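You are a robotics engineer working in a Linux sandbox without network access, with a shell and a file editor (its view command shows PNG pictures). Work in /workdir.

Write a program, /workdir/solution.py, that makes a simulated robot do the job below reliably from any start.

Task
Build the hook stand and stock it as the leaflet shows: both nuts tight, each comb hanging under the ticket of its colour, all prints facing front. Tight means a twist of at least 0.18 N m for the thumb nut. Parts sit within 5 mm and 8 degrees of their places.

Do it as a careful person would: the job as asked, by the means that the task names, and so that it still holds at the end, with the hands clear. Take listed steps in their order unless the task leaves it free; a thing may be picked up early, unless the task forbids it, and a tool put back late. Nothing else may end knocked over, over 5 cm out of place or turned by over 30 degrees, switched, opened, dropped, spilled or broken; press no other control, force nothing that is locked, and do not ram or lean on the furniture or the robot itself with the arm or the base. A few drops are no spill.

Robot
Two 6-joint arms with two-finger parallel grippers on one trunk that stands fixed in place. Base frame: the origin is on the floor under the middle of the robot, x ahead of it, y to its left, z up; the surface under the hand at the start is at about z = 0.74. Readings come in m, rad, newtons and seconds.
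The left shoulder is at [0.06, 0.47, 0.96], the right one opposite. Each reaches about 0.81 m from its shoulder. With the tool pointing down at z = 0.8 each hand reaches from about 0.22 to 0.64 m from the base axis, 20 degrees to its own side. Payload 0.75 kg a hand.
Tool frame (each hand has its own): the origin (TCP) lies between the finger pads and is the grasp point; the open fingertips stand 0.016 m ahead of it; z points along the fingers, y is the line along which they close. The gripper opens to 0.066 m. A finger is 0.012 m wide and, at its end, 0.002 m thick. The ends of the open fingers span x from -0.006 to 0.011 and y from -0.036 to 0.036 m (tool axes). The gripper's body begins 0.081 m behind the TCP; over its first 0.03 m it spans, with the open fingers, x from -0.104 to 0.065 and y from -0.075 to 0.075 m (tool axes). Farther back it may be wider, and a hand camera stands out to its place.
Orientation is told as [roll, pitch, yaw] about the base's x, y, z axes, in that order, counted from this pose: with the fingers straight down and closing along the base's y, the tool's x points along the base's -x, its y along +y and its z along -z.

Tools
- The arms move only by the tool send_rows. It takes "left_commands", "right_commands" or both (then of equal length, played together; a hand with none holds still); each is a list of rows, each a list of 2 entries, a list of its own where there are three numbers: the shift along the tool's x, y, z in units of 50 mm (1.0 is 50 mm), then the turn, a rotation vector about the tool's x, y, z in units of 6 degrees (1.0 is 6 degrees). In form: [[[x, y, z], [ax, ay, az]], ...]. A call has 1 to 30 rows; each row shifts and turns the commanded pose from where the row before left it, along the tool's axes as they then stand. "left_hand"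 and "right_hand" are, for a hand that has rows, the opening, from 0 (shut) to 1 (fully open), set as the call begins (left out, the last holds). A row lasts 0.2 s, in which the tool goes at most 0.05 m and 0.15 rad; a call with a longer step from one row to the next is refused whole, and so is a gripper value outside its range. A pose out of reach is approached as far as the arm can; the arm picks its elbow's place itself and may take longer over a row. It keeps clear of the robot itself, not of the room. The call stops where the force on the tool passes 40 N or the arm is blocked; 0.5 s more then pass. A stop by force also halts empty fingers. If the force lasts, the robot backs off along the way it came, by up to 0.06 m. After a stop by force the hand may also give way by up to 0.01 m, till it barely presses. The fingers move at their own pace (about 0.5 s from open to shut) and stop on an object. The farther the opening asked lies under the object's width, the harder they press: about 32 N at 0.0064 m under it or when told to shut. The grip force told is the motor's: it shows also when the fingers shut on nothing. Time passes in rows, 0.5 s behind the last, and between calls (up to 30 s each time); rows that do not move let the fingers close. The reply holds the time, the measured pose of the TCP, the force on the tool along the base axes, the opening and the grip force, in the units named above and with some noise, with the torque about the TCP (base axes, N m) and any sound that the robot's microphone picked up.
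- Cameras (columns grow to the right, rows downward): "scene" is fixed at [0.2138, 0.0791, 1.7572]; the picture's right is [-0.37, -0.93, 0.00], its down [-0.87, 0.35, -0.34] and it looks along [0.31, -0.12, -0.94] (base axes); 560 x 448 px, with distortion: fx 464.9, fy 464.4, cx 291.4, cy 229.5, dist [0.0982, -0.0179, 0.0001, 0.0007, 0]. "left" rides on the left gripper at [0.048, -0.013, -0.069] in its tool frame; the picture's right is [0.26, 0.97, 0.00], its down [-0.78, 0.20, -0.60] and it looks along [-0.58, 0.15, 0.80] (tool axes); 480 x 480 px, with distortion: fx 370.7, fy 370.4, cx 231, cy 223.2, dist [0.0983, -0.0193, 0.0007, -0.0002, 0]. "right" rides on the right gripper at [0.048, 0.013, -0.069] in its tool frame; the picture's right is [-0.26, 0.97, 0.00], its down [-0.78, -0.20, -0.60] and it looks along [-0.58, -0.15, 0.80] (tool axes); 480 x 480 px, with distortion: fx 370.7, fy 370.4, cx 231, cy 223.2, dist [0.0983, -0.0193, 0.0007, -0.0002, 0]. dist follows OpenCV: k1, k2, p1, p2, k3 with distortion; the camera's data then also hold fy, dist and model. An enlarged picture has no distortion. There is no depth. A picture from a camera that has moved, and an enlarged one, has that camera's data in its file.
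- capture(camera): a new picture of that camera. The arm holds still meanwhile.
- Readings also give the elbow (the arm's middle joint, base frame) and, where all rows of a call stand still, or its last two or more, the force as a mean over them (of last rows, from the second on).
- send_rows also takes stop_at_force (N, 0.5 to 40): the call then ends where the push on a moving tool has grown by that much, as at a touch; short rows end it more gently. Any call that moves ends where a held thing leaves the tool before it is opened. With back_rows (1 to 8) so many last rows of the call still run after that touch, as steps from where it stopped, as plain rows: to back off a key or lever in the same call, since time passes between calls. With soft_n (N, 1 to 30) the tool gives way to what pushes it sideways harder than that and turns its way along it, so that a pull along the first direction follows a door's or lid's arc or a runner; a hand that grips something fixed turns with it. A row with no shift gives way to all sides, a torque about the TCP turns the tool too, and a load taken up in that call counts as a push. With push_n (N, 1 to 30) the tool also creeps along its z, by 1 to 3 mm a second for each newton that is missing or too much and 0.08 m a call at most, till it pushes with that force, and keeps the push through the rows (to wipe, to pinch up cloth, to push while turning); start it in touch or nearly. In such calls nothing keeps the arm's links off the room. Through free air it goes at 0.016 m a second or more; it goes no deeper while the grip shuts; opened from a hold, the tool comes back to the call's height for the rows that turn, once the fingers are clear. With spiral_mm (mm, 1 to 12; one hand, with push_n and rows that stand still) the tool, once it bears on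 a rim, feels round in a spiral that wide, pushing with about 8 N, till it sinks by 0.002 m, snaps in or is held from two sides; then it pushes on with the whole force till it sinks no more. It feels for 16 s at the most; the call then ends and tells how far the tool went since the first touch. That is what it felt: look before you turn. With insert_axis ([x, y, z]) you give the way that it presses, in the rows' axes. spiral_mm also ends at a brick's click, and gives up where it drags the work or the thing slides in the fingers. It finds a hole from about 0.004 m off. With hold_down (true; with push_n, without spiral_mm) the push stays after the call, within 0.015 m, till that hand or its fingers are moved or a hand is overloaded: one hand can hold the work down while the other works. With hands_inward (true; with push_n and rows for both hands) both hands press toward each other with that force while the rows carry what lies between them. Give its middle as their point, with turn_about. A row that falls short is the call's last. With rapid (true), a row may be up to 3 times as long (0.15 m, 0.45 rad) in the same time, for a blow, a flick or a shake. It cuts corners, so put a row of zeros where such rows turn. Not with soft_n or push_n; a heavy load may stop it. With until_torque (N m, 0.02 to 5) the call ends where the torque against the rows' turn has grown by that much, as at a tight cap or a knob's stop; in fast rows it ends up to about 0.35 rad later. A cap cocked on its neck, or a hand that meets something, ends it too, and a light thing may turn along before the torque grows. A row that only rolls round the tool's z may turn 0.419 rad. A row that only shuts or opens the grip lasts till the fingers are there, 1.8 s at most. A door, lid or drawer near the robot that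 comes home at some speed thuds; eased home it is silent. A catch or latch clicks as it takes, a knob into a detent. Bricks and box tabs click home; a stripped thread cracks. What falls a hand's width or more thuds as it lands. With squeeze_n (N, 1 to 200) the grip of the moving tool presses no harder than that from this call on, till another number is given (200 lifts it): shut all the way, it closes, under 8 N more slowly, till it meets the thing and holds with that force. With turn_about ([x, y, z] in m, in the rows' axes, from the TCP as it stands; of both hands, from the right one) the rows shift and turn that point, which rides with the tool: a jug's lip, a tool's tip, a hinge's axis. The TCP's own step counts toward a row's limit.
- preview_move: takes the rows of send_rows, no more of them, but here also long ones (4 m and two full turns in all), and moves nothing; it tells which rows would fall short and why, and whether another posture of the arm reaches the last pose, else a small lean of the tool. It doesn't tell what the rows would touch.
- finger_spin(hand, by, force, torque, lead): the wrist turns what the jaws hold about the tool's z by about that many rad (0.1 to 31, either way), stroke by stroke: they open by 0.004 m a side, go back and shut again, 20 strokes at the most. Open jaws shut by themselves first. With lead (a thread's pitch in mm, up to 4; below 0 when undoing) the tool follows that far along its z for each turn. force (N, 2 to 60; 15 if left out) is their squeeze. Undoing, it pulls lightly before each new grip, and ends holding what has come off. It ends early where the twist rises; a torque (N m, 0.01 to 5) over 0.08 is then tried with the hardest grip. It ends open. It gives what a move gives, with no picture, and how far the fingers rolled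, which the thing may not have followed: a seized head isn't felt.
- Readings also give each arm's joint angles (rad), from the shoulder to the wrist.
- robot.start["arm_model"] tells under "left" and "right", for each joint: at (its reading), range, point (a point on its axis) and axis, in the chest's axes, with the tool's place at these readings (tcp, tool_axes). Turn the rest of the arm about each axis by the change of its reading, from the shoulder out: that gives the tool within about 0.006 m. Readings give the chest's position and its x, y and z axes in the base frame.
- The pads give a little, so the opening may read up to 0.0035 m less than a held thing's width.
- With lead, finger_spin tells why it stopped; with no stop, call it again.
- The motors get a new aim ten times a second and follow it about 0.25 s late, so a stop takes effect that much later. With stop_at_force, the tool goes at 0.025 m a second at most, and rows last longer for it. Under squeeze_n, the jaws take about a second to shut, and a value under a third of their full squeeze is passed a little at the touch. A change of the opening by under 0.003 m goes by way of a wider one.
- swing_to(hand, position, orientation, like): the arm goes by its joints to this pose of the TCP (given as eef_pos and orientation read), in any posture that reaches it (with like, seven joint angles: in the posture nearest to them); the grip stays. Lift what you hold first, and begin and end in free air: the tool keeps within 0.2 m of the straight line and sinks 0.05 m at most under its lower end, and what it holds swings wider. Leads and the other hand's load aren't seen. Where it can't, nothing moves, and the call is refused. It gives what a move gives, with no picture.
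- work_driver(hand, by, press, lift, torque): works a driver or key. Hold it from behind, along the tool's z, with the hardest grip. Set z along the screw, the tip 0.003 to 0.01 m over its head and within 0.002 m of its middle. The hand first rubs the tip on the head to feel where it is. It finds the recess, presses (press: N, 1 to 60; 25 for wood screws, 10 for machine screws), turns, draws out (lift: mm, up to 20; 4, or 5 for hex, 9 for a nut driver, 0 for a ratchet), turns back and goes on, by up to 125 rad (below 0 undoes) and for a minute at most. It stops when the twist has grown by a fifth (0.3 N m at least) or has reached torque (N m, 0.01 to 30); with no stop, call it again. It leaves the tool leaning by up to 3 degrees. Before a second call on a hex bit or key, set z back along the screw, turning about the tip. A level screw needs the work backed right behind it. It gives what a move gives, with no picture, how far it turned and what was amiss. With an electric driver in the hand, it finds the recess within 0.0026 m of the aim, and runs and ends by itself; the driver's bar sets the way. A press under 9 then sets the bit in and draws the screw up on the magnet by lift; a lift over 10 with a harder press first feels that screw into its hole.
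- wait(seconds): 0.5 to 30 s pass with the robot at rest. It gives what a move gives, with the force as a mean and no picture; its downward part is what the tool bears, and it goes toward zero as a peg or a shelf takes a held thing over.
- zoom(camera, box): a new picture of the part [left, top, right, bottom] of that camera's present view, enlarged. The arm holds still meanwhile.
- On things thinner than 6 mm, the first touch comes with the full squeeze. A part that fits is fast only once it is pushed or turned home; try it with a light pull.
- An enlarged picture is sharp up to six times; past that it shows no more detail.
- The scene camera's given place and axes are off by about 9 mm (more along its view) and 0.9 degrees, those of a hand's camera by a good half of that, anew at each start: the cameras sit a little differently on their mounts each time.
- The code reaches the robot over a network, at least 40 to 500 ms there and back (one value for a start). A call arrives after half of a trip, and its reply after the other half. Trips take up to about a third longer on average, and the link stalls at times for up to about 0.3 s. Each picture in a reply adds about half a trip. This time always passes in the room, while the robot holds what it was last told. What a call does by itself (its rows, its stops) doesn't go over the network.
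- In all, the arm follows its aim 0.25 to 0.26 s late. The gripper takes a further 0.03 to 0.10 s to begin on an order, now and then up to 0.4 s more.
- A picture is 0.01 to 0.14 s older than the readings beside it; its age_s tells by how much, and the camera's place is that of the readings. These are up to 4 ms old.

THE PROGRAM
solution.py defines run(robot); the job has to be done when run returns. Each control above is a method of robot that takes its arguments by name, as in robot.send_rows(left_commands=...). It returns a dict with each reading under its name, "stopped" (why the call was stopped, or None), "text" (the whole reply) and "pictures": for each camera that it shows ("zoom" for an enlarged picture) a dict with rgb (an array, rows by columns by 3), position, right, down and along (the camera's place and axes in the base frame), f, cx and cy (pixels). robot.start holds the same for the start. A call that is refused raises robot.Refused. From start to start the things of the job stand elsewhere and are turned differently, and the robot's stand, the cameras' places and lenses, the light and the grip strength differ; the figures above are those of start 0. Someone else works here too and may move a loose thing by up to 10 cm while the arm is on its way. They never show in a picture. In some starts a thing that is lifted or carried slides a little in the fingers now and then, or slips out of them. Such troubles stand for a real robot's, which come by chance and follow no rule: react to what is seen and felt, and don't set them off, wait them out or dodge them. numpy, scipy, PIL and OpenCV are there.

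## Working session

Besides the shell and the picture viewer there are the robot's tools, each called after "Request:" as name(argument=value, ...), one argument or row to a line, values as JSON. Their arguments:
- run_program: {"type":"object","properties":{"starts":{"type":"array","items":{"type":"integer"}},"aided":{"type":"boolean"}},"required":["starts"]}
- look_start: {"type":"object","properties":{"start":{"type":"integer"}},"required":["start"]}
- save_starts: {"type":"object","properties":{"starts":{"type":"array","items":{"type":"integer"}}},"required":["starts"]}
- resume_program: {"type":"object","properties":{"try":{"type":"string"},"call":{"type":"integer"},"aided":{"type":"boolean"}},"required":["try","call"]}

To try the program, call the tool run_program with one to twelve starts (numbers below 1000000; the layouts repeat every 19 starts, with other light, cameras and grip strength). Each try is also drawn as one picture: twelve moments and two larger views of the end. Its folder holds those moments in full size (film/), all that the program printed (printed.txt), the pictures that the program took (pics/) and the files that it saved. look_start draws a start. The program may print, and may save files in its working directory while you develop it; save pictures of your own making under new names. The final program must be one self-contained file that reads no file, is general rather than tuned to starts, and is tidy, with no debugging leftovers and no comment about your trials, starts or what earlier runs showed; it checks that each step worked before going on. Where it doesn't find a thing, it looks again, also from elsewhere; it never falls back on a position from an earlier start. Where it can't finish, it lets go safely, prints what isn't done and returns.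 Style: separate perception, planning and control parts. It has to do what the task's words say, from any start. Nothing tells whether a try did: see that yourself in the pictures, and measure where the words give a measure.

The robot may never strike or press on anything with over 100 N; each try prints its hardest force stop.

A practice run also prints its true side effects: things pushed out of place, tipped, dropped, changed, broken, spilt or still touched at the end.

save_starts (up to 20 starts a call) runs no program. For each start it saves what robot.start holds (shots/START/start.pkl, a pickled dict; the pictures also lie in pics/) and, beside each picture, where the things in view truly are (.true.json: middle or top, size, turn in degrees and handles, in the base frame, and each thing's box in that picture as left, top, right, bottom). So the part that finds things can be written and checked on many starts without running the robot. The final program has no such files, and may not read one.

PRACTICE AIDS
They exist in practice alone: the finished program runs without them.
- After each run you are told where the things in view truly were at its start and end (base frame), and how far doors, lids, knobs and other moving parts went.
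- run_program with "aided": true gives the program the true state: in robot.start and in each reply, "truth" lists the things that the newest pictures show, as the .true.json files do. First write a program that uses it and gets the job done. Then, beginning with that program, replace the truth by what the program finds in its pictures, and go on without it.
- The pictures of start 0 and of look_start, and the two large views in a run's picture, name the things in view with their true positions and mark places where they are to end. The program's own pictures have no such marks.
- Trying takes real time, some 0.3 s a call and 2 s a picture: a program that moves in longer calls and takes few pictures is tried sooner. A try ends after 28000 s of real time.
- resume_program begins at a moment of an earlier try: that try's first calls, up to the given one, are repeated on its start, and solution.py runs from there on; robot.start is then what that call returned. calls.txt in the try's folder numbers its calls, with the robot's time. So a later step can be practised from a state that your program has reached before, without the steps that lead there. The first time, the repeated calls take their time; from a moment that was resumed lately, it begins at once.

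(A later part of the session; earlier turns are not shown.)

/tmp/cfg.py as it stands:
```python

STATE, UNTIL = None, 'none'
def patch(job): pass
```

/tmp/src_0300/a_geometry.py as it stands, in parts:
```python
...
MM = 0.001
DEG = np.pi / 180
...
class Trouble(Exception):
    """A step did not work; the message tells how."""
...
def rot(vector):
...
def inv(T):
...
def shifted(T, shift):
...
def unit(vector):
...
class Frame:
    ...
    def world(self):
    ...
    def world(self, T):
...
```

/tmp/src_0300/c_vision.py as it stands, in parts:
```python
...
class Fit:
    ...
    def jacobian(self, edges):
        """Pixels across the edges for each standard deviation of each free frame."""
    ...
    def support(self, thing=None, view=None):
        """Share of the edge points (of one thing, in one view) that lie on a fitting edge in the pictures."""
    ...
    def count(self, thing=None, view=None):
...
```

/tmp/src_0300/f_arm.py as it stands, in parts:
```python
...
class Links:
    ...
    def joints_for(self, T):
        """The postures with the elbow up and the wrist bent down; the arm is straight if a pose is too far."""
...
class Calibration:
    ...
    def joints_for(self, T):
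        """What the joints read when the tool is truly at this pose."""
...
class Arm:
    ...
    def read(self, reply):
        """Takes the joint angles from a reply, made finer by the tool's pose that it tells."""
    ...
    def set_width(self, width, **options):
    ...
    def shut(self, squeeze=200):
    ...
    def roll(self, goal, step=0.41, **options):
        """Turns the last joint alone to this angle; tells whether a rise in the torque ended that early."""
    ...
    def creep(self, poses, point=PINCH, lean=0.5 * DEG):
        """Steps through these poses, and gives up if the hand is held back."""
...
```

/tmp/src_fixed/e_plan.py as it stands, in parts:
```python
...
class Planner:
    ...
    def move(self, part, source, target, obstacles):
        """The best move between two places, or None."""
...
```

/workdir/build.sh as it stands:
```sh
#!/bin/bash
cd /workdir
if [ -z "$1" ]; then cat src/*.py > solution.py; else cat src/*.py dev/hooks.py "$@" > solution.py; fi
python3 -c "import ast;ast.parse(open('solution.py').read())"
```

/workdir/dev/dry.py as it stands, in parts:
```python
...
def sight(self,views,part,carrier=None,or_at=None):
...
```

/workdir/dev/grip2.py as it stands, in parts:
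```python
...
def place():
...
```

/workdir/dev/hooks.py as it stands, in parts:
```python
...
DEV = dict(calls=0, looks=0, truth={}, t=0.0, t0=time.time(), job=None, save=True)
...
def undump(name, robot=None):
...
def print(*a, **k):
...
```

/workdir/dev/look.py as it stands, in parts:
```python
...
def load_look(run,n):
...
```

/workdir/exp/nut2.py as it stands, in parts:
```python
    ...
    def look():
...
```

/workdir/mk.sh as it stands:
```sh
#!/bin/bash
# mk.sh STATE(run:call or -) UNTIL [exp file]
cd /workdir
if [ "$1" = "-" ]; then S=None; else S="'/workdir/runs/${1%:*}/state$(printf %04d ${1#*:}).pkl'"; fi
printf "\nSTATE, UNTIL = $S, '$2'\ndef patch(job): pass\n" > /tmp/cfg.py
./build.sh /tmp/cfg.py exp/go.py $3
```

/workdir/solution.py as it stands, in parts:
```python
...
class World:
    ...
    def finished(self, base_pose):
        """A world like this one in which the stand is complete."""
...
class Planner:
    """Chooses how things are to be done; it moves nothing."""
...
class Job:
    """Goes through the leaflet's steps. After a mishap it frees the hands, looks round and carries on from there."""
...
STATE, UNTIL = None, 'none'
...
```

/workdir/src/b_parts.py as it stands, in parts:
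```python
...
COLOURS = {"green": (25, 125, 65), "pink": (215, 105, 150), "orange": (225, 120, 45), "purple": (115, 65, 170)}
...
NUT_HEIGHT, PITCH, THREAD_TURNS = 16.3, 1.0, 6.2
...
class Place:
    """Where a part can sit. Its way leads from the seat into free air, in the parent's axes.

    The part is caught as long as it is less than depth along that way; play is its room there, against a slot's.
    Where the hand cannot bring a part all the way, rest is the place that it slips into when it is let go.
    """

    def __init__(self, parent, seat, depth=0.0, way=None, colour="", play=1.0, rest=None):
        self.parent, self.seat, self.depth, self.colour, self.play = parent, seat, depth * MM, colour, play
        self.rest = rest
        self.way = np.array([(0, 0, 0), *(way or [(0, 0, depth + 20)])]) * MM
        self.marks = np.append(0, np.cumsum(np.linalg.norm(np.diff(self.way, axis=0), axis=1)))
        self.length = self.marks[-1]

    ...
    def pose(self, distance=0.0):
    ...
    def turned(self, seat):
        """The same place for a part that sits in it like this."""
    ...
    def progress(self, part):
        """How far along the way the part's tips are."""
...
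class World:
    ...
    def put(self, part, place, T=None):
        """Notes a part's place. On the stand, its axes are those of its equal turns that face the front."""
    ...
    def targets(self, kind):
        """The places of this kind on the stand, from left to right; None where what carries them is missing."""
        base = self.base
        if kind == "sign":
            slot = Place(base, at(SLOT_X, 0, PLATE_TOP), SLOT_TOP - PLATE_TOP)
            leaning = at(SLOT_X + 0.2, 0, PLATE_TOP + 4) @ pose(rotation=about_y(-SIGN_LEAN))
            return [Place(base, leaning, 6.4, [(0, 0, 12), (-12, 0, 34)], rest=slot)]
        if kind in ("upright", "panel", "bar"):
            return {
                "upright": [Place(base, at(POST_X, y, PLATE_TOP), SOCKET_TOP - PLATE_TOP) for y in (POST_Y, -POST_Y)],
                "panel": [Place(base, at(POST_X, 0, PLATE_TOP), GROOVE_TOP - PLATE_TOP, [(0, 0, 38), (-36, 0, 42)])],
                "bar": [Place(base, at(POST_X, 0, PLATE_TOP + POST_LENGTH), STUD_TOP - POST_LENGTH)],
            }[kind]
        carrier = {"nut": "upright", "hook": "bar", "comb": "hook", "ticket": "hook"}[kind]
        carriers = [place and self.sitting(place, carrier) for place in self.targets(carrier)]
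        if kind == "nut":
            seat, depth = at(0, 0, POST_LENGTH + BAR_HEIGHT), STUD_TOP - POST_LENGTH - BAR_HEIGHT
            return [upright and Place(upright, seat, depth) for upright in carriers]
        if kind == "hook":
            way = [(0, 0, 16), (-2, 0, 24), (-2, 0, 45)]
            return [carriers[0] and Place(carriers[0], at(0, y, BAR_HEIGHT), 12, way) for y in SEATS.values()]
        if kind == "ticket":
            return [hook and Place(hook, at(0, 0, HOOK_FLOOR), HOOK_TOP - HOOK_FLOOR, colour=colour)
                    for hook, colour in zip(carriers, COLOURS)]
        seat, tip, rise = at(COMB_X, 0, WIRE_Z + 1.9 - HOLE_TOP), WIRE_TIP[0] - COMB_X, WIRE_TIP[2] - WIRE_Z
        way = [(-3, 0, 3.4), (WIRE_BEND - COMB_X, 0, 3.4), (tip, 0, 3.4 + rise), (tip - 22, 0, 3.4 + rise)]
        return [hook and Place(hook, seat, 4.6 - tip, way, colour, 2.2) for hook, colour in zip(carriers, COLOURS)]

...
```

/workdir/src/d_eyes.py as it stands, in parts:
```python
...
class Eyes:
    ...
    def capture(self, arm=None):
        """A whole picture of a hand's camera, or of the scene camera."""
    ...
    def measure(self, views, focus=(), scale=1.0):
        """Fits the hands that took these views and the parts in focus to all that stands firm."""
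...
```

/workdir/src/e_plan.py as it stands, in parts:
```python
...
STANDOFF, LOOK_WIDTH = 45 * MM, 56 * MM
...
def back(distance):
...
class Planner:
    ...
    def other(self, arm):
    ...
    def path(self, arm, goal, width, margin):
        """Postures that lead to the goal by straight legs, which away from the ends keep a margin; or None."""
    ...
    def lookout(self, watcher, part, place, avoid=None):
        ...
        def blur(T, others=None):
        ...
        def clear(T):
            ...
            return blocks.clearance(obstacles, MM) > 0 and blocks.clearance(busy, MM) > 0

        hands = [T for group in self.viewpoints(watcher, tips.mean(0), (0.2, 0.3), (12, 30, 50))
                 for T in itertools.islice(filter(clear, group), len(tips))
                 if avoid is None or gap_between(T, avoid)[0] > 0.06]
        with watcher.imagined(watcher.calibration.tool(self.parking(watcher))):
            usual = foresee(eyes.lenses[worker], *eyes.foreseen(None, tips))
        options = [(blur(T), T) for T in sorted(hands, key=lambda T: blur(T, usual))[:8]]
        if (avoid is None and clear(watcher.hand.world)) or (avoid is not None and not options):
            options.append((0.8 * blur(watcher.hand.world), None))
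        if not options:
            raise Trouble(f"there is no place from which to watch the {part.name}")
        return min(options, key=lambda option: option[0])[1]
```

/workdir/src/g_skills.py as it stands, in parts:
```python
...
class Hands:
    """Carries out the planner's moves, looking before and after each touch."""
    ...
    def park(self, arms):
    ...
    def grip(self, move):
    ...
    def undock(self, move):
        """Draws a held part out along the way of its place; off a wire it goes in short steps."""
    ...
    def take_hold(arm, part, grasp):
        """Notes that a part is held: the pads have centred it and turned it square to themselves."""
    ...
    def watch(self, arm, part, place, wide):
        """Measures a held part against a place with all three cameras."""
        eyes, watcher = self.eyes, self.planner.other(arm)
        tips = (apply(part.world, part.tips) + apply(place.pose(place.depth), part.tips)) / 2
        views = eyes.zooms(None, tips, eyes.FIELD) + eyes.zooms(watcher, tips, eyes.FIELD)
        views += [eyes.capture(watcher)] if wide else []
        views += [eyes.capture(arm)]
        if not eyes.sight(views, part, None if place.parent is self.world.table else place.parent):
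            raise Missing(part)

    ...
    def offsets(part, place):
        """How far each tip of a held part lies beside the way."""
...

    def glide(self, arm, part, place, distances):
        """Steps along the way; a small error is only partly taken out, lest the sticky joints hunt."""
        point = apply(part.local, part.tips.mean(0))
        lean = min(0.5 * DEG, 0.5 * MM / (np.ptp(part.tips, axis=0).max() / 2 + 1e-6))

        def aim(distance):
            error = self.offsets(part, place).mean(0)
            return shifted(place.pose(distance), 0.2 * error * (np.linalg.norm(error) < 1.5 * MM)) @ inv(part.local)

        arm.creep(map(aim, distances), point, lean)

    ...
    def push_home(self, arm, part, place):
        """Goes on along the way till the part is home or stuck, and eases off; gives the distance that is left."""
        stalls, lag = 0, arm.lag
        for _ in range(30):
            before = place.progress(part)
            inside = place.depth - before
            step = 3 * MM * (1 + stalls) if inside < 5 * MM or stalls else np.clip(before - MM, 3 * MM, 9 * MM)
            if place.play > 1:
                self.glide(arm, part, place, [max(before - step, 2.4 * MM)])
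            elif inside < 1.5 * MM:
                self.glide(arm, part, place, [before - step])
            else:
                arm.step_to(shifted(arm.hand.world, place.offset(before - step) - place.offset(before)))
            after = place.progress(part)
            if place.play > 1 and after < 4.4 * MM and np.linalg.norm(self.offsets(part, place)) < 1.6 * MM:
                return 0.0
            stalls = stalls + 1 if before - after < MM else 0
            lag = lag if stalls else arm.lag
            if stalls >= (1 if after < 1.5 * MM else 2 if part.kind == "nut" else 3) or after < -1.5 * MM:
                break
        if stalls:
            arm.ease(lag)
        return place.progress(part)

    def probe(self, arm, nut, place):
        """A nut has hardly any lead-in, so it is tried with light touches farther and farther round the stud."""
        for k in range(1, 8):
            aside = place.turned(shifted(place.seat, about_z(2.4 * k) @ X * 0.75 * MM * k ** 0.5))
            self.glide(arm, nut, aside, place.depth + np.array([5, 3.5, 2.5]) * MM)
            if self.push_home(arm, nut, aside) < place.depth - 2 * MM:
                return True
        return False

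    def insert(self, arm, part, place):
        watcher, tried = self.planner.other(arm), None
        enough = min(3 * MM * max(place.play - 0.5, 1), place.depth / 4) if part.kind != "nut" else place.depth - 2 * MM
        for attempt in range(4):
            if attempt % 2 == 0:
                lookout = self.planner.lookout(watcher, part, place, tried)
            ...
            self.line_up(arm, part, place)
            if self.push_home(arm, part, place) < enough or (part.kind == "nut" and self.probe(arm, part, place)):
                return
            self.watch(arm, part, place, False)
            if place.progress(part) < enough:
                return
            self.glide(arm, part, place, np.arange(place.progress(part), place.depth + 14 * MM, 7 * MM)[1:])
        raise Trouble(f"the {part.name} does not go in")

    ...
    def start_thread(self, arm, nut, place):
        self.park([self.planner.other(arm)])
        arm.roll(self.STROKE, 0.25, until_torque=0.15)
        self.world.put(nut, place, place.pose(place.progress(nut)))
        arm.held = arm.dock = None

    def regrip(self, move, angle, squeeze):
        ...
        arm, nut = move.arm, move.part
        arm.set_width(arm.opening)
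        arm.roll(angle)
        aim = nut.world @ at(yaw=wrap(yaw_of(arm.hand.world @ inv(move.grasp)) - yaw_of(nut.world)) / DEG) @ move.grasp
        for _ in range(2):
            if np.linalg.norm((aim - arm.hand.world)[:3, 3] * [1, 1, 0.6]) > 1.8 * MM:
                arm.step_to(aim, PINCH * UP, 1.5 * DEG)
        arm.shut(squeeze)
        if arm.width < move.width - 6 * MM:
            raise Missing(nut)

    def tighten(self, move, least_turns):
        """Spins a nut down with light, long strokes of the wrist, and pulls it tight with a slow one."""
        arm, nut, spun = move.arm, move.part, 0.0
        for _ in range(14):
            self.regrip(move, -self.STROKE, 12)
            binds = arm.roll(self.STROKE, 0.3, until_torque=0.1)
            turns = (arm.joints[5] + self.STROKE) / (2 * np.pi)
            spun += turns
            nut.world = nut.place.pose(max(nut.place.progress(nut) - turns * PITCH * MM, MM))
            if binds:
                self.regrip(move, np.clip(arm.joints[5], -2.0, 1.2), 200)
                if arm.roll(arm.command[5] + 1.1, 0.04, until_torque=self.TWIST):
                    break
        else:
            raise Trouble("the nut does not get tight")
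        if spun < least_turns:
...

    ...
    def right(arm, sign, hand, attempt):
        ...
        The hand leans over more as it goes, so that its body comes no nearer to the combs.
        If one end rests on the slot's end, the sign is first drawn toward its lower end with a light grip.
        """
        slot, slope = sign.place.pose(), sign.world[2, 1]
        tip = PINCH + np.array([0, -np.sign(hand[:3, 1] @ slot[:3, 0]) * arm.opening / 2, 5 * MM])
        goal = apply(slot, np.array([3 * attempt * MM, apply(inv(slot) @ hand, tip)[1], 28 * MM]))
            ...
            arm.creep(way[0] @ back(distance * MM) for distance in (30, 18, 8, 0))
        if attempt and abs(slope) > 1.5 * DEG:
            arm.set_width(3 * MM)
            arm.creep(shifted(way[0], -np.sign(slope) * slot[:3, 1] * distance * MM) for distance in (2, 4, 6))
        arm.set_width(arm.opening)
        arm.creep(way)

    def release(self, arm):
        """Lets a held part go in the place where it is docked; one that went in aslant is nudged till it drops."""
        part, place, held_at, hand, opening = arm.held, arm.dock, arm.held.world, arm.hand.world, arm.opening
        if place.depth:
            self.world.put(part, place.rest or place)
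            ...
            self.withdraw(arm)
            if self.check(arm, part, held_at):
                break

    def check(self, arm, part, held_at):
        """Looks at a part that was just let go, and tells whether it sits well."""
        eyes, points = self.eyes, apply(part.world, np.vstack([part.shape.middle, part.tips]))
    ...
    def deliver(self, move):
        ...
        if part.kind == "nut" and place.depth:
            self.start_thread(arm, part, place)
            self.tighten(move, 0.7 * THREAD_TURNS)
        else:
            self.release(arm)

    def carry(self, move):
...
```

```bash
cd /tmp/w; cat > s1.py <<'E'
import sys; sys.path.insert(0,'/workdir/dev')
from look import *
import io,contextlib,re
for run in ('045_start112','047_start108','045_start137','044_start109','049_start118','045_start120'):
  L=open(f'/workdir/runs/{run}/log.txt').read().split('CARRY sign')[1]
  ns=re.findall(r'look(\d+) x1.0[^\n]*\n[^\n]*watch:',L)
  for n in ns[:2]:
    for mode in ('usual','no own'):
        job,views,focus,scale=load_look(run,n); DEV['save']=False
        sign=focus[0]; place=job.move.place; eyes=job.eyes; arm=job.move.arm
        if mode=='no own':
            views=views[:-1]
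        o0=Hands.offsets(sign,place).mean(0)*1e3; s0=place.progress(sign)*1e3
        with contextlib.redirect_stdout(io.StringIO()): fit=eyes.measure(views,focus,scale)
        print(run,n,mode,'before',o0,f'{s0:.1f}','after',Hands.offsets(sign,place).ravel()*1e3,f's {place.progress(sign)*1e3:.1f}',[round(fit.support(view=v),2) for v in views],[round(fit.seen[p],2) for p in focus],[fit.count(sign,v) for v in views])
E
python3 s1.py
```

```text
045_start112 144 usual before [-1.89  1.42 -1.09] 34.0 after [-1.19 -2.11  0.86 -0.42 -2.1  -1.47] s 34.5 [0.45, 0.46, 0.74, 0.73, 0.74, 0.58] [0.8, 0.63] [24, 24, 177, 106, 54, 74]
045_start112 144 no own before [-1.89  1.42 -1.09] 34.0 after [-1.16 -2.11  0.85 -0.41 -2.1  -1.47] s 34.5 [0.45, 0.46, 0.74, 0.73, 0.74] [0.85, 0.64] [23, 23, 176, 106, 54]
045_start112 145 usual before [ 0.55  1.12 -0.01] 9.5 after [ 2.88  5.22  0.38  3.27  5.22 -0.48] s 6.5 [0.41, 0.42, 0.53, 0.53, 0.53] [0.69, 0.47] [0, 0, 146, 119, 73]
045_start112 145 no own before [ 0.55  1.12 -0.01] 9.5 after [ 1.66  2.29  0.14  1.5   2.3  -0.34] s 8.3 [0.42, 0.43, 0.53, 0.51] [0.63, 0.48] [0, 0, 147, 121]
047_start108 181 usual before [-0.03  0.93  0.05] 32.5 after [-0.43  0.5   0.58  0.18  0.51 -0.96] s 32.8 [0.47, 0.31, 0.74, 0.54, 0.6] [0.64, 0.58] [0, 0, 116, 37, 69]
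047_start108 181 no own before [-0.03  0.93  0.05] 32.5 after [-0.27 -0.15  0.87  0.33 -0.15 -0.65] s 32.5 [0.49, 0.33, 0.74, 0.53] [0.59, 0.6] [0, 0, 117, 37]
047_start108 182 usual before [-0.34 -0.89 -0.05] 10.3 after [ 1.74 -6.14 -1.29  1.51 -6.1   1.39] s 10.3 [0.49, 0.32, 0.64, 0.55] [0.63, 0.51] [0, 0, 135, 69]
047_start108 182 no own before [-0.34 -0.89 -0.05] 10.3 after [-0.   -0.05 -0.11 -0.13 -0.05  0.1 ] s 10.0 [0.48, 0.32, 0.67] [0.69, 0.52] [0, 0, 134]
045_start137 136 usual before [ 0.51 -1.24  0.29] 34.0 after [ 0.47  1.5  -0.27  0.25  1.5   0.4 ] s 30.5 [0.46, 0.57, 0.5, 0.55, 0.53] [0.64, 0.5] [0, 129, 86, 36, 100]
045_start137 136 no own before [ 0.51 -1.24  0.29] 34.0 after [ 0.89  1.2   1.33  1.04  1.21 -0.49] s 32.5 [0.45, 0.59, 0.53, 0.55] [0.78, 0.48] [0, 139, 88, 36]
045_start137 137 usual before [ 0.27 -0.04  0.01] 8.8 after [-1.42  4.83  0.95 -0.93  4.85 -0.99] s 7.8 [0.48, 0.51, 0.5, 0.53] [0.65, 0.5] [0, 120, 84, 99]
045_start137 137 no own before [ 0.27 -0.04  0.01] 8.8 after [ 0.11  3.56  1.68  0.83  3.6  -1.85] s 9.5 [0.47, 0.5, 0.47] [0.71, 0.42] [0, 130, 89]
044_start109 159 usual before [1.33 0.36 0.62] 33.8 after [ 1.26 -2.11  1.82  2.09 -2.08 -0.1 ] s 33.8 [0.25, 0.48, 0.67, 0.63, 0.68, 0.56] [0.79, 0.61] [17, 46, 177, 107, 55, 88]
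044_start109 159 no own before [1.33 0.36 0.62] 33.8 after [ 1.53 -1.37  1.74  2.55 -1.34  0.28] s 32.5 [0.24, 0.46, 0.68, 0.65, 0.66] [0.77, 0.62] [16, 46, 177, 107, 54]
044_start109 160 usual before [-0.1   1.79  0.01] 9.0 after [1.95 3.35 0.04 1.56 3.35 0.05] s 7.8 [0.15, 0.37, 0.5, 0.48, 0.49] [0.61, 0.44] [5, 30, 146, 121, 88]
044_start109 160 no own before [-0.1   1.79  0.01] 9.0 after [ 1.03  1.4  -0.1   0.18  1.39  0.2 ] s 9.0 [0.15, 0.39, 0.5, 0.47] [0.57, 0.43] [5, 34, 149, 124]
049_start118 176 usual before [0.83 0.15 0.38] 32.5 after [-0.78 -0.33  1.44 -0.36 -0.27 -2.32] s 28.8 [0.44, 0.43, 0.64, 0.61, 0.59, 0.58] [0.64, 0.51] [75, 71, 192, 113, 54, 136]
049_start118 176 no own before [0.83 0.15 0.38] 32.5 after [-0.44 -1.16  2.12  0.26 -1.09 -1.99] s 29.0 [0.45, 0.42, 0.65, 0.6, 0.58] [0.66, 0.5] [74, 73, 190, 115, 54]
049_start118 177 usual before [-0.15 -1.3   0.06] 10.0 after [-0.3  -2.11 -0.33 -0.33 -2.11  0.09] s 11.3 [0.45, 0.45, 0.66, 0.6, 0.48] [0.75, 0.44] [67, 66, 179, 120, 135]
049_start118 177 no own before [-0.15 -1.3   0.06] 10.0 after [-0.26 -2.12 -0.2  -0.31 -2.12  0.11] s 11.3 [0.45, 0.45, 0.66, 0.6] [0.79, 0.44] [67, 67, 179, 120]
045_start120 151 usual before [-0.7  -1.09 -0.45] 33.8 after [-0.64 -4.11 -0.26 -0.88 -4.11 -0.47] s 34.5 [0.37, 0.56, 0.73, 0.6, 0.59] [0.65, 0.58] [0, 0, 132, 36, 111]
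045_start120 151 no own before [-0.7  -1.09 -0.45] 33.8 after [-0.65 -3.83 -0.23 -0.94 -3.83 -0.52] s 34.5 [0.38, 0.56, 0.73, 0.6] [0.63, 0.57] [0, 0, 132, 37]
045_start120 152 usual before [ 0.05  1.16 -0.11] 8.3 after [ 0.86 -1.88  0.05  0.49 -1.88 -0.18] s 9.3 [0.36, 0.52, 0.72, 0.5] [0.69, 0.48] [0, 0, 131, 112]
045_start120 152 no own before [ 0.05  1.16 -0.11] 8.3 after [ 0.15  1.71  0.01 -0.52  1.71 -0.22] s 8.5 [0.38, 0.55, 0.71] [0.64, 0.5] [0, 0, 132]
```

```bash
cd /tmp/w; cat > k1.py <<'E'
import sys; sys.path.insert(0,'/workdir/dev')
from look import *
rows=[]
for f in sorted(glob.glob('/workdir/runs/049_start1[12][389]/state*.pkl')):
    job=undump(f); DEV['job']=job
    for a in job.arms:
        r=a.reply
        w=np.r_[r[a.side+'_ft_force'],r[a.side+'_wrist_torque']]
        J=a.links.jacobian(a.joints)
        rows.append(np.r_[J.T@w,a.command-a.joints])
R=np.array(rows); np.set_printoptions(precision=3)
print(len(R))
for j in range(6):
    t,d=R[:,j],R[:,6+j]; k=np.polyfit(d,t,1); print(j,'K',k,'corr',np.corrcoef(t,d)[0,1].round(2),'sd',t.std().round(3),d.std().round(4))
E
python3 k1.py
```

```text
226
0 K [ 5.842 -0.074] corr 0.09 sd 1.259 0.0191
1 K [-53.823  -0.12 ] corr -0.53 sd 1.393 0.0136
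2 K [-35.258  -0.371] corr -0.16 sd 2.754 0.0122
3 K [-8.773 -0.001] corr -0.32 sd 0.436 0.0158
4 K [-64.359  -0.503] corr -0.29 sd 2.02 0.0091
5 K [-0.248 -0.002] corr -0.14 sd 0.043 0.0242
```

```bash
cd /workdir; grep -h "until_torque': 0.28" runs/04[5-9]*/log.txt | awk '{printf "%.2f%s ", $7-$5, ($12=="True"?"":"F")}'; echo; python3 - <<'E'
import sys
sys.path.insert(0,'dev'); from sub import *
g='src/g_skills.py'
sub(g,'''        """Measures a held part against a place with all three cameras."""
''','''        """Measures a held part against a place with all three cameras.

        The hand's own camera looks along the sign's slot, and mixes up its edges once the sign is close over it.
        """
''')
sub(g,'''        views += [eyes.capture(arm)]
        if not eyes.sight(views, part, None if''','''        views += [] if place.rest and place.progress(part) < 25 * MM else [eyes.capture(arm)]
        if not eyes.sight(views, part, None if''')
sub(g,'''    def glide(self, arm''','''    def distances(self, part, place):
        """How far along the way each tip of a held part is."""
        rises = self.offsets(part, place)[:, 2]
        return place.progress(part) + rises - rises.mean()

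    def glide(self, arm''')
sub(g,'''            before = place.progress(part)
            inside =''','''            before, hindmost = place.progress(part), self.distances(part, place).max()
            inside =''')
sub(g,'''            elif inside < 1.5 * MM:
''','''            elif inside < 1.5 * MM or place.rest:
''')
sub(g,'''            stalls = stalls + 1 if before - after < MM else 0
''','''            stalls = stalls + 1 if hindmost - self.distances(part, place).max() < MM else 0
''')
sub(g,'''2 if part.kind == "nut" else 3) or''','''2 if part.kind == "nut" or place.rest else 3) or''')
sub(g,'''        watcher, tried = self.planner.other(arm), None
        enough = min(3 * MM * max(place.play - 0.5, 1), place.depth / 4) if part.kind != "nut" else place.depth - 2 * MM
''','''        """Puts a held part into a place. One that sticks is looked at, drawn back and tried again.

        A sign is always looked at, as it tips in the fingers if one end lands on the rim; then it is aimed farther
        toward its other end.
        """
        watcher, tried = self.planner.other(arm), None
''')
sub(g,'''            if self.push_home(arm, part, place) < enough or (part.kind == "nut" and self.probe(arm, part, place)):
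                return
            self.watch(arm, part, place, False)
            if place.progress(part) < enough:
                return
            self.glide(arm, part, place, np.arange(place.progress(part), place.depth + 14 * MM, 7 * MM)[1:])
''','''            home, grasp = self.push_home(arm, part, place) < place.enough, inv(part.local)
            if not place.rest and (home or (part.kind == "nut" and self.probe(arm, part, place))):
                return
            self.watch(arm, part, place, False)
            distances = self.distances(part, place)
            if distances.max() < place.enough:
                return
            self.glide(arm, part, place, np.arange(place.progress(part), place.depth + 14 * MM, 7 * MM)[1:])
            self.take_hold(arm, part, grasp)
            if place.rest and np.ptp(distances) > 2 * MM:
                place = place.turned(shifted(place.seat, unit(part.tips[distances.argmin()]) * 1.5 * MM))
''')
sub(g,'''            if self.push_home(arm, nut, aside) < place.depth - 2 * MM:''','''            if self.push_home(arm, nut, aside) < place.enough:''')
sub(g,'''        self.park([self.planner.other(arm)])
        arm.roll(self.STROKE, 0.25, until_torque=0.15)
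        self.world.put(nut, place, place.pose(place.progress(nut)))
        arm.held = arm.dock = None
''','''        """Gives a nut its first stroke; tells how many turns that was."""
        self.park([self.planner.other(arm)])
        start = arm.joints[5]
        arm.roll(self.STROKE, 0.25, until_torque=0.15)
        self.world.put(nut, place, place.pose(place.progress(nut)))
        arm.held = arm.dock = None
        return (arm.joints[5] - start) / (2 * np.pi)
''')
sub(g,'''        """Spins a nut down with light, long strokes of the wrist, and pulls it tight with a slow one."""
        arm, nut, spun = move.arm, move.part, 0.0
        for _ in range(14):
''','''        """Spins a nut down with light, long strokes of the wrist, and pulls it tight with a slow one.

        A pull that ends too soon may have felt only the wrist's friction, so it has to end so three times in a row.
        """
        arm, nut, spun, stops = move.arm, move.part, 0.0, 0
        for _ in range(18):
''')
sub(g,'''            spun += turns
''','''            spun, stops = spun + turns, stops * (turns < 0.1)
''')
sub(g,'''                if arm.roll(arm.command[5] + 1.1, 0.04, until_torque=self.TWIST):
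                    break
''','''                start = arm.joints[5]
                stopped, pull = arm.roll(arm.command[5] + 1.1, 0.04, until_torque=self.TWIST), arm.joints[5] - start
                spun, stops = spun + pull / (2 * np.pi), (stops + 1) * stopped
                if stops > 2 or (stopped and pull > 0.1 and spun > least_turns):
                    break
''')
sub(g,'''            self.start_thread(arm, part, place)
            self.tighten(move, 0.7 * THREAD_TURNS)
        else:
            self.release(arm)
''','''            self.tighten(move, THREAD_TURNS - 0.7 - self.start_thread(arm, part, place))
        else:
            self.release(move)
''')
sub(g,'''        If one end rests on the slot's end, the sign is first drawn toward its lower end with a light grip.
        """
        slot, slope = sign.place.pose(), sign.world[2, 1]
''','''        """
        slot = sign.place.pose()
''')
sub(g,'''        if attempt and abs(slope) > 1.5 * DEG:
            arm.set_width(3 * MM)
            arm.creep(shifted(way[0], -np.sign(slope) * slot[:3, 1] * distance * MM) for distance in (2, 4, 6))
        arm.set_width(arm.opening)
        arm.creep(way)

    def release(self, arm):
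        """Lets a held part go in the place where it is docked; one that went in aslant is nudged till it drops."""
        part, place, held_at, hand, opening = arm.held, arm.dock, arm.held.world, arm.hand.world, arm.opening
''','''        arm.set_width(arm.opening)
        arm.creep(way)

    def retake(self, move, place, hand, held_at):
        """Takes out a sign that sits askew. The fingers close where they held it before, and draw it forward again."""
        arm, sign = move.arm, move.part
        arm.opening = LOOK_WIDTH
        arm.set_width(arm.opening)
        arm.creep(hand @ back(distance * MM) for distance in (30, 18, 8, 0))
        arm.shut()
        sign.world = held_at @ pose(rotation=rot(X * (sign.world[2, 1] - held_at[2, 1])))
        arm.dock = place
        self.take_hold(arm, sign, inv(held_at) @ hand)
        self.undock(move)
        raise Trouble("the sign went in askew")

    def release(self, move):
        """Lets a held part go in the place where it is docked; one that went in aslant is nudged till it drops."""
        arm, part = move.arm, move.part
        place, held_at, hand, opening = arm.dock, part.world, arm.hand.world, arm.opening
''')
sub(g,'''            if self.check(arm, part, held_at):
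                break
''','''            if self.check(arm, part, held_at):
                break
            if place.rest and (attempt == 2 or abs(part.world[2, 1]) > 1.5 * DEG):
                self.retake(move, place, hand, held_at)
''')
sub(g,'''                self.release(arm)
''','''                self.release(move)
''')
b='src/b_parts.py'
sub(b,'''    The part is caught as long as it is less than depth along that way; play is its room there, against a slot's.
    Where''','''    The part is caught as long as it is less than depth along that way; play is its room there, against a slot's.
    It may be let go or turned once it is less than enough along the way.
    Where''')
sub(b,'''colour="", play=1.0, rest=None):''','''colour="", play=1.0, rest=None, enough=None):''')
sub(b,'''        self.rest = rest
''','''        self.rest, self.enough = rest, (enough or min(3, depth / 4)) * MM
''')
sub(b,'''(-12, 0, 34)], rest=slot)]''','''(-12, 0, 34)], rest=slot, enough=5.2)]''')
sub(b,'''Place(upright, seat, depth) for''','''Place(upright, seat, depth, enough=depth - 2) for''')
sub(b,'''Place(hook, seat, 4.6 - tip, way, colour, 2.2) for hook, colour in zip(carriers, COLOURS)]''','''Place(hook, seat, 4.6 - tip, way, colour, 2.2, enough=5.1)
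                for hook, colour in zip(carriers, COLOURS)]''')
e='src/e_plan.py'
sub(e,'''        if not options:
            raise Trouble(f"there is no place from which to watch the {part.name}")
        return min(options, key=lambda option: option[0])[1]
''','''        for _, T in sorted(options, key=lambda option: option[0]):
            if T is None or self.path(watcher, watcher.calibration.joints_for(T), watcher.FULL_WIDTH, 0.0):
                return T
        raise Trouble(f"there is no place from which to watch the {part.name}")
''')
sub(e,'''        if (avoid is None and clear(watcher.hand.world)) or (avoid is not None and not options):
            options.append((0.8 * blur(watcher.hand.world), None))
''','''        if avoid is not None:
            options.append((np.inf, None))
        elif clear(watcher.hand.world):
            options.append((0.8 * blur(watcher.hand.world), None))
''')
E
grep -n "release(" src/*.py dev/hooks.py exp/*.py | head
```

```text
0.05 0.18 0.26 0.35 0.24 0.84 0.36 0.35 0.26 0.47 0.45 0.22 0.23 0.28 0.25 0.35 0.25 0.38 0.01 0.21 0.54 
src/g_skills.py:340:    def release(self, move):
src/g_skills.py:380:            self.release(move)
src/g_skills.py:403:                self.release(move)
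exp/nut1.py:3:    def release(self, move):
```

```bash
cd /workdir; cat >> dev/hooks.py <<'E'
Place.enough = 3 * MM
E
cat > exp/sg2.py <<'E'
def patch(job):
    global UNTIL
    start = int(os.getcwd().split("start")[-1]); DEV.update(most=5, row=3, stop=time.time() + 1200)
    places, insert, obstacles = Job.open_places, Hands.insert, Planner.obstacles
    Job.open_places = lambda self: (o for o in places(self) if o[0] == "sign")
    def more(self, *without, also=()):
        w = self.world
        if DEV.get("signing") and w.base.parent: also = list(also) + [p for p in w.finished(w.base.world).parts if p.kind not in ("base", "sign")]
        return obstacles(self, *without, also=also)
    Planner.obstacles = more
    fill = Job.fill
    def fill2(self, *a):
        DEV["signing"] = True; fill(self, *a)
    Job.fill = fill2
    def off(self, arm, part, place):
        if place.rest and not DEV.get("once"):
            DEV["once"] = True
            place = place.turned(shifted(place.seat, Y * (3.5 if start % 2 else -3.5) * MM))
            if start % 4 > 1: place.enough = 8 * MM
        insert(self, arm, part, place)
    Hands.insert = off
E
./mk.sh - none exp/sg2.py; python3 -c "import ast;ast.parse(open('solution.py').read())"; cat exp/go.py; for s in 200 201 202 203 204 205 206 207 208 209 210 211; do echo -n "$s:$((s%19)) "; done
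```

```text
def run(robot):
    job = begin(robot, STATE)
    patch(job)
    advance = Job.advance

    def stepping(self):
        if self.surveyed and not self.uncalibrated and not (self.move and self.move.arm.held):
            kind = next(self.open_places(), ['end'])[0]
            if kind == UNTIL and (kind != 'upright' or self.hands.near(self.world.base.world, self.planner.base_goal())): raise Halt()
        if time.time() > DEV.get('stop', 1e99): raise Halt()
        more = advance(self)
        checkpoint()
        return more
    Job.advance = stepping
    try:
        job.work()
        job.leave()
        verdict(job)
    except Halt:
        print('halted at', next(job.open_places(), ['end'])[0], 'call', DEV['calls'])
    except Exception as t:
        print("FAILED", repr(t), [f"{f.name}:{f.lineno}" for f in traceback.extract_tb(t.__traceback__) if f.name not in ("_", "<lambda>")][-5:])
    print("real", round(time.time() - DEV["t0"]), "cpu", round(time.process_time()))
200:10 201:11 202:12 203:13 204:14 205:15 206:16 207:17 208:18 209:0 210:1 211:2 
```

Request:
run_program(
  starts=[201,202,203,208],
  aided=true,
)

```text
start 201: the program ran to its end; ended at 723 s after 529 calls; force stops 0; side effects: hooks sign is still touched; picture: runs/050_start201/film.png
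truly, at the start (base frame, m): hook stand base middle [0.561, 0.001, 0.762], turned -76.0 degrees; upright middle [0.605, 0.245, 0.829], turned -90.0 degrees; upright middle [0.605, 0.305, 0.829], turned -90.0 degrees; dotted back panel middle [0.47, 0.38, 0.812], turned 0.0 degrees; hook bar middle [0.402, -0.006, 0.751], turned -94.0 degrees; display hook middle [0.384, -0.233, 0.779], turned -90.0 degrees; green comb middle [0.597, -0.335, 0.801], turned -90.0 degrees; green ticket middle [0.415, 0.24, 0.766], turned -90.0 degrees; display hook middle [0.384, -0.285, 0.779], turned -90.0 degrees; pink comb middle [0.517, -0.255, 0.801], turned -90.0 degrees; pink ticket middle [0.495, 0.24, 0.766], turned -90.0 degrees; display hook middle [0.384, -0.337, 0.779], turned -90.0 degrees; orange comb middle [0.597, -0.255, 0.801], turned -90.0 degrees; orange ticket middle [0.415, 0.31, 0.766], turned -90.0 degrees; display hook middle [0.384, -0.389, 0.779], turned -90.0 degrees; purple comb middle [0.517, -0.335, 0.801], turned -90.0 degrees
truly, at the end (base frame, m): hook stand base middle [0.36, 0.006, 0.762], turned -91.0 degrees; upright middle [0.605, 0.245, 0.829], turned -90.0 degrees; upright middle [0.605, 0.305, 0.829], turned -90.0 degrees; dotted back panel middle [0.47, 0.38, 0.812], turned 0.0 degrees; hook bar middle [0.459, -0.457, 0.751], turned 0.0 degrees; display hook middle [0.384, -0.233, 0.779], turned -90.0 degrees; green comb middle [0.597, -0.335, 0.801], turned -90.0 degrees; green ticket middle [0.415, 0.24, 0.766], turned -90.0 degrees; display hook middle [0.384, -0.285, 0.779], turned -90.0 degrees; pink comb middle [0.517, -0.255, 0.801], turned -90.0 degrees; pink ticket middle [0.495, 0.24, 0.766], turned -90.0 degrees; display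 hook middle [0.384, -0.337, 0.779], turned -90.0 degrees; orange ticket middle [0.415, 0.31, 0.766], turned -90.0 degrees; display hook middle [0.384, -0.389, 0.779], turned -90.0 degrees; purple comb middle [0.517, -0.335, 0.801], turned -90.0 degrees; purple ticket middle [0.495, 0.31, 0.766], turned -90.0 degrees
[300 434s 444r] TROUBLE Trouble('the sign went in askew') ['carry:2717', 'deliver:2705', 'release:2682', 'retake:2663']
[386 534s 546r] TROUBLE Trouble('the sign went in askew') ['advance:2922', 'deliver:2705', 'release:2682', 'retake:2663']
[529 723s 721r] TROUBLE Trouble('the sign went in askew') ['carry:2717', 'deliver:2705', 'release:2682', 'retake:2663']
halted at sign call 529
real 721 cpu 163

start 202: the program ran to its end; ended at 488 s after 332 calls; force stops 0; side effects: none; picture: runs/050_start202/film.png
truly, at the start (base frame, m): hook stand base middle [0.62, 0.049, 0.762], turned -91.0 degrees; upright middle [0.655, 0.295, 0.829], turned -90.0 degrees; upright middle [0.655, 0.355, 0.829], turned -90.0 degrees; dotted back panel middle [0.52, 0.43, 0.812], turned 0.0 degrees; hook bar middle [0.453, 0.045, 0.751], turned -89.0 degrees; display hook middle [0.434, -0.183, 0.779], turned -90.0 degrees; green comb middle [0.647, -0.285, 0.801], turned -90.0 degrees; green ticket middle [0.465, 0.29, 0.766], turned -90.0 degrees; display hook middle [0.434, -0.235, 0.779], turned -90.0 degrees; pink comb middle [0.567, -0.205, 0.801], turned -90.0 degrees; pink ticket middle [0.545, 0.29, 0.766], turned -90.0 degrees; display hook middle [0.434, -0.287, 0.779], turned -90.0 degrees; orange comb middle [0.647, -0.205, 0.801], turned -90.0 degrees; orange ticket middle [0.465, 0.36, 0.766], turned -90.0 degrees; display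 hook middle [0.434, -0.339, 0.779], turned -90.0 degrees; purple comb middle [0.567, -0.285, 0.801], turned -90.0 degrees
truly, at the end (base frame, m): hook stand base middle [0.395, 0.026, 0.762], turned -90.0 degrees; upright middle [0.655, 0.295, 0.829], turned -90.0 degrees; upright middle [0.655, 0.355, 0.829], turned -90.0 degrees; dotted back panel middle [0.52, 0.43, 0.812], turned 0.0 degrees; hook bar middle [0.513, -0.408, 0.751], turned 0.0 degrees; display hook middle [0.434, -0.183, 0.779], turned -90.0 degrees; green comb middle [0.647, -0.285, 0.801], turned -90.0 degrees; green ticket middle [0.465, 0.29, 0.766], turned -90.0 degrees; display hook middle [0.434, -0.235, 0.779], turned -90.0 degrees; pink comb middle [0.567, -0.205, 0.801], turned -90.0 degrees; pink ticket middle [0.545, 0.29, 0.766], turned -90.0 degrees; display hook middle [0.434, -0.287, 0.779], turned -90.0 degrees; orange comb middle [0.647, -0.205, 0.801], turned -90.0 degrees; orange ticket middle [0.465, 0.36, 0.766], turned -90.0 degrees; display hook middle [0.434, -0.339, 0.779], turned -90.0 degrees; purple comb middle [0.567, -0.285, 0.801], turned -90.0 degrees
The stand is built and stocked.
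TRUE base [0.395, 0.026, 0.762] -90.0 upright: 260,329,89 y0 t0; 260,269,89 y0 t0 | panel: 125,404,72 y90 t0 | bar: 118,-434,11 y90 t0 | hook: 39,-209,39 y0 t0; 39,-261,39 y0 t0; 39,-313,39 y0 t0; 39,-365,39 y0 t0 | comb: o252,-231,61 y0 t2; p172,-231,61 y0 t2; g252,-311,61 y0 t2; p172,-311,61 y0 t2 | ticket: o70,334,26 y0 t0; g70,264,26 y0 t0; p150,264,26 y0 t0
real 512 cpu 125

start 203: the program ran to its end; ended at 566 s after 310 calls; force stops 0; side effects: none; picture: runs/050_start203/film.png
truly, at the start (base frame, m): hook stand base middle [0.568, 0.047, 0.762], turned -93.0 degrees; upright middle [0.605, 0.295, 0.829], turned -90.0 degrees; upright middle [0.605, 0.355, 0.829], turned -90.0 degrees; dotted back panel middle [0.47, 0.43, 0.812], turned 0.0 degrees; hook bar middle [0.408, 0.056, 0.751], turned -98.0 degrees; display hook middle [0.384, -0.183, 0.779], turned -90.0 degrees; green comb middle [0.597, -0.285, 0.801], turned -90.0 degrees; green ticket middle [0.415, 0.29, 0.766], turned -90.0 degrees; display hook middle [0.384, -0.235, 0.779], turned -90.0 degrees; pink comb middle [0.517, -0.205, 0.801], turned -90.0 degrees; pink ticket middle [0.495, 0.29, 0.766], turned -90.0 degrees; display hook middle [0.384, -0.287, 0.779], turned -90.0 degrees; orange comb middle [0.597, -0.205, 0.801], turned -90.0 degrees; orange ticket middle [0.415, 0.36, 0.766], turned -90.0 degrees; display hook middle [0.384, -0.339, 0.779], turned -90.0 degrees; purple comb middle [0.517, -0.285, 0.801], turned -90.0 degrees
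truly, at the end (base frame, m): hook stand base middle [0.391, 0.025, 0.762], turned -90.0 degrees; upright middle [0.605, 0.295, 0.829], turned -90.0 degrees; upright middle [0.605, 0.355, 0.829], turned -90.0 degrees; dotted back panel middle [0.47, 0.43, 0.812], turned 0.0 degrees; hook bar middle [0.461, -0.409, 0.751], turned 0.0 degrees; display hook middle [0.384, -0.183, 0.779], turned -90.0 degrees; green comb middle [0.597, -0.285, 0.801], turned -90.0 degrees; green ticket middle [0.415, 0.29, 0.766], turned -90.0 degrees; display hook middle [0.384, -0.235, 0.779], turned -90.0 degrees; pink comb middle [0.517, -0.205, 0.801], turned -90.0 degrees; pink ticket middle [0.495, 0.29, 0.766], turned -90.0 degrees; display hook middle [0.384, -0.287, 0.779], turned -90.0 degrees; orange comb middle [0.597, -0.205, 0.801], turned -90.0 degrees; orange ticket middle [0.415, 0.36, 0.766], turned -90.0 degrees; display hook middle [0.384, -0.339, 0.779], turned -90.0 degrees; purple comb middle [0.517, -0.285, 0.801], turned -90.0 degrees
[184 344s 339r] TROUBLE Moved('the base lies otherwise than thought') ['move_base:2871', 'slide:2403', 'grip:2390', 'approach:2379']
The stand is built and stocked.
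TRUE base [0.391, 0.025, 0.762] -90.0 upright: 214,330,89 y0 t0; 214,270,89 y0 t0 | panel: 79,405,72 y90 t0 | bar: 70,-434,11 y90 t0 | hook: -7,-208,39 y0 t0; -7,-260,39 y0 t0; -7,-312,39 y0 t0; -7,-364,39 y0 t0 | comb: o206,-230,61 y0 t2; p126,-230,61 y0 t2; g206,-310,61 y0 t2; p126,-310,61 y0 t2 | ticket: o24,335,26 y0 t0; g24,265,26 y0 t0; p104,265,26 y0 t0
real 517 cpu 125

start 208: the program ran to its end; ended at 566 s after 374 calls; force stops 0; side effects: none; picture: runs/050_start208/film.png
truly, at the start (base frame, m): hook stand base middle [0.541, 0.051, 0.762], turned -84.0 degrees; upright middle [0.605, 0.295, 0.829], turned -90.0 degrees; upright middle [0.605, 0.355, 0.829], turned -90.0 degrees; dotted back panel middle [0.47, 0.43, 0.812], turned 0.0 degrees; hook bar middle [0.408, 0.047, 0.751], turned -85.0 degrees; display hook middle [0.384, -0.183, 0.779], turned -90.0 degrees; green comb middle [0.597, -0.285, 0.801], turned -90.0 degrees; green ticket middle [0.415, 0.29, 0.766], turned -90.0 degrees; display hook middle [0.384, -0.235, 0.779], turned -90.0 degrees; pink comb middle [0.517, -0.205, 0.801], turned -90.0 degrees; pink ticket middle [0.495, 0.29, 0.766], turned -90.0 degrees; display hook middle [0.384, -0.287, 0.779], turned -90.0 degrees; orange comb middle [0.597, -0.205, 0.801], turned -90.0 degrees; orange ticket middle [0.415, 0.36, 0.766], turned -90.0 degrees; display hook middle [0.384, -0.339, 0.779], turned -90.0 degrees; purple comb middle [0.517, -0.285, 0.801], turned -90.0 degrees
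truly, at the end (base frame, m): hook stand base middle [0.397, 0.026, 0.762], turned -90.0 degrees; upright middle [0.605, 0.295, 0.829], turned -90.0 degrees; upright middle [0.605, 0.355, 0.829], turned -90.0 degrees; dotted back panel middle [0.47, 0.43, 0.812], turned 0.0 degrees; hook bar middle [0.284, 0.219, 0.751], turned 90.0 degrees; display hook middle [0.384, -0.183, 0.779], turned -90.0 degrees; green comb middle [0.597, -0.285, 0.801], turned -90.0 degrees; green ticket middle [0.415, 0.29, 0.766], turned -90.0 degrees; display hook middle [0.384, -0.235, 0.779], turned -90.0 degrees; pink comb middle [0.517, -0.205, 0.801], turned -90.0 degrees; pink ticket middle [0.495, 0.29, 0.766], turned -90.0 degrees; display hook middle [0.384, -0.287, 0.779], turned -90.0 degrees; orange comb middle [0.597, -0.205, 0.801], turned -90.0 degrees; orange ticket middle [0.415, 0.36, 0.766], turned -90.0 degrees; display hook middle [0.384, -0.339, 0.779], turned -90.0 degrees; purple comb middle [0.517, -0.285, 0.801], turned -90.0 degrees
The stand is built and stocked.
TRUE base [0.397, 0.026, 0.762] -90.0 upright: 208,329,89 y0 t0; 208,269,89 y0 t0 | panel: 73,404,72 y90 t0 | bar: -113,193,11 y180 t0 | hook: -13,-209,39 y0 t0; -13,-261,39 y0 t0; -13,-313,39 y0 t0; -13,-365,39 y0 t0 | comb: o200,-231,61 y0 t2; p120,-231,61 y0 t2; g200,-311,61 y0 t2; p120,-311,61 y0 t2 | ticket: o18,334,26 y0 t0; g18,264,26 y0 t0; p98,264,26 y0 t0
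real 554 cpu 131
```

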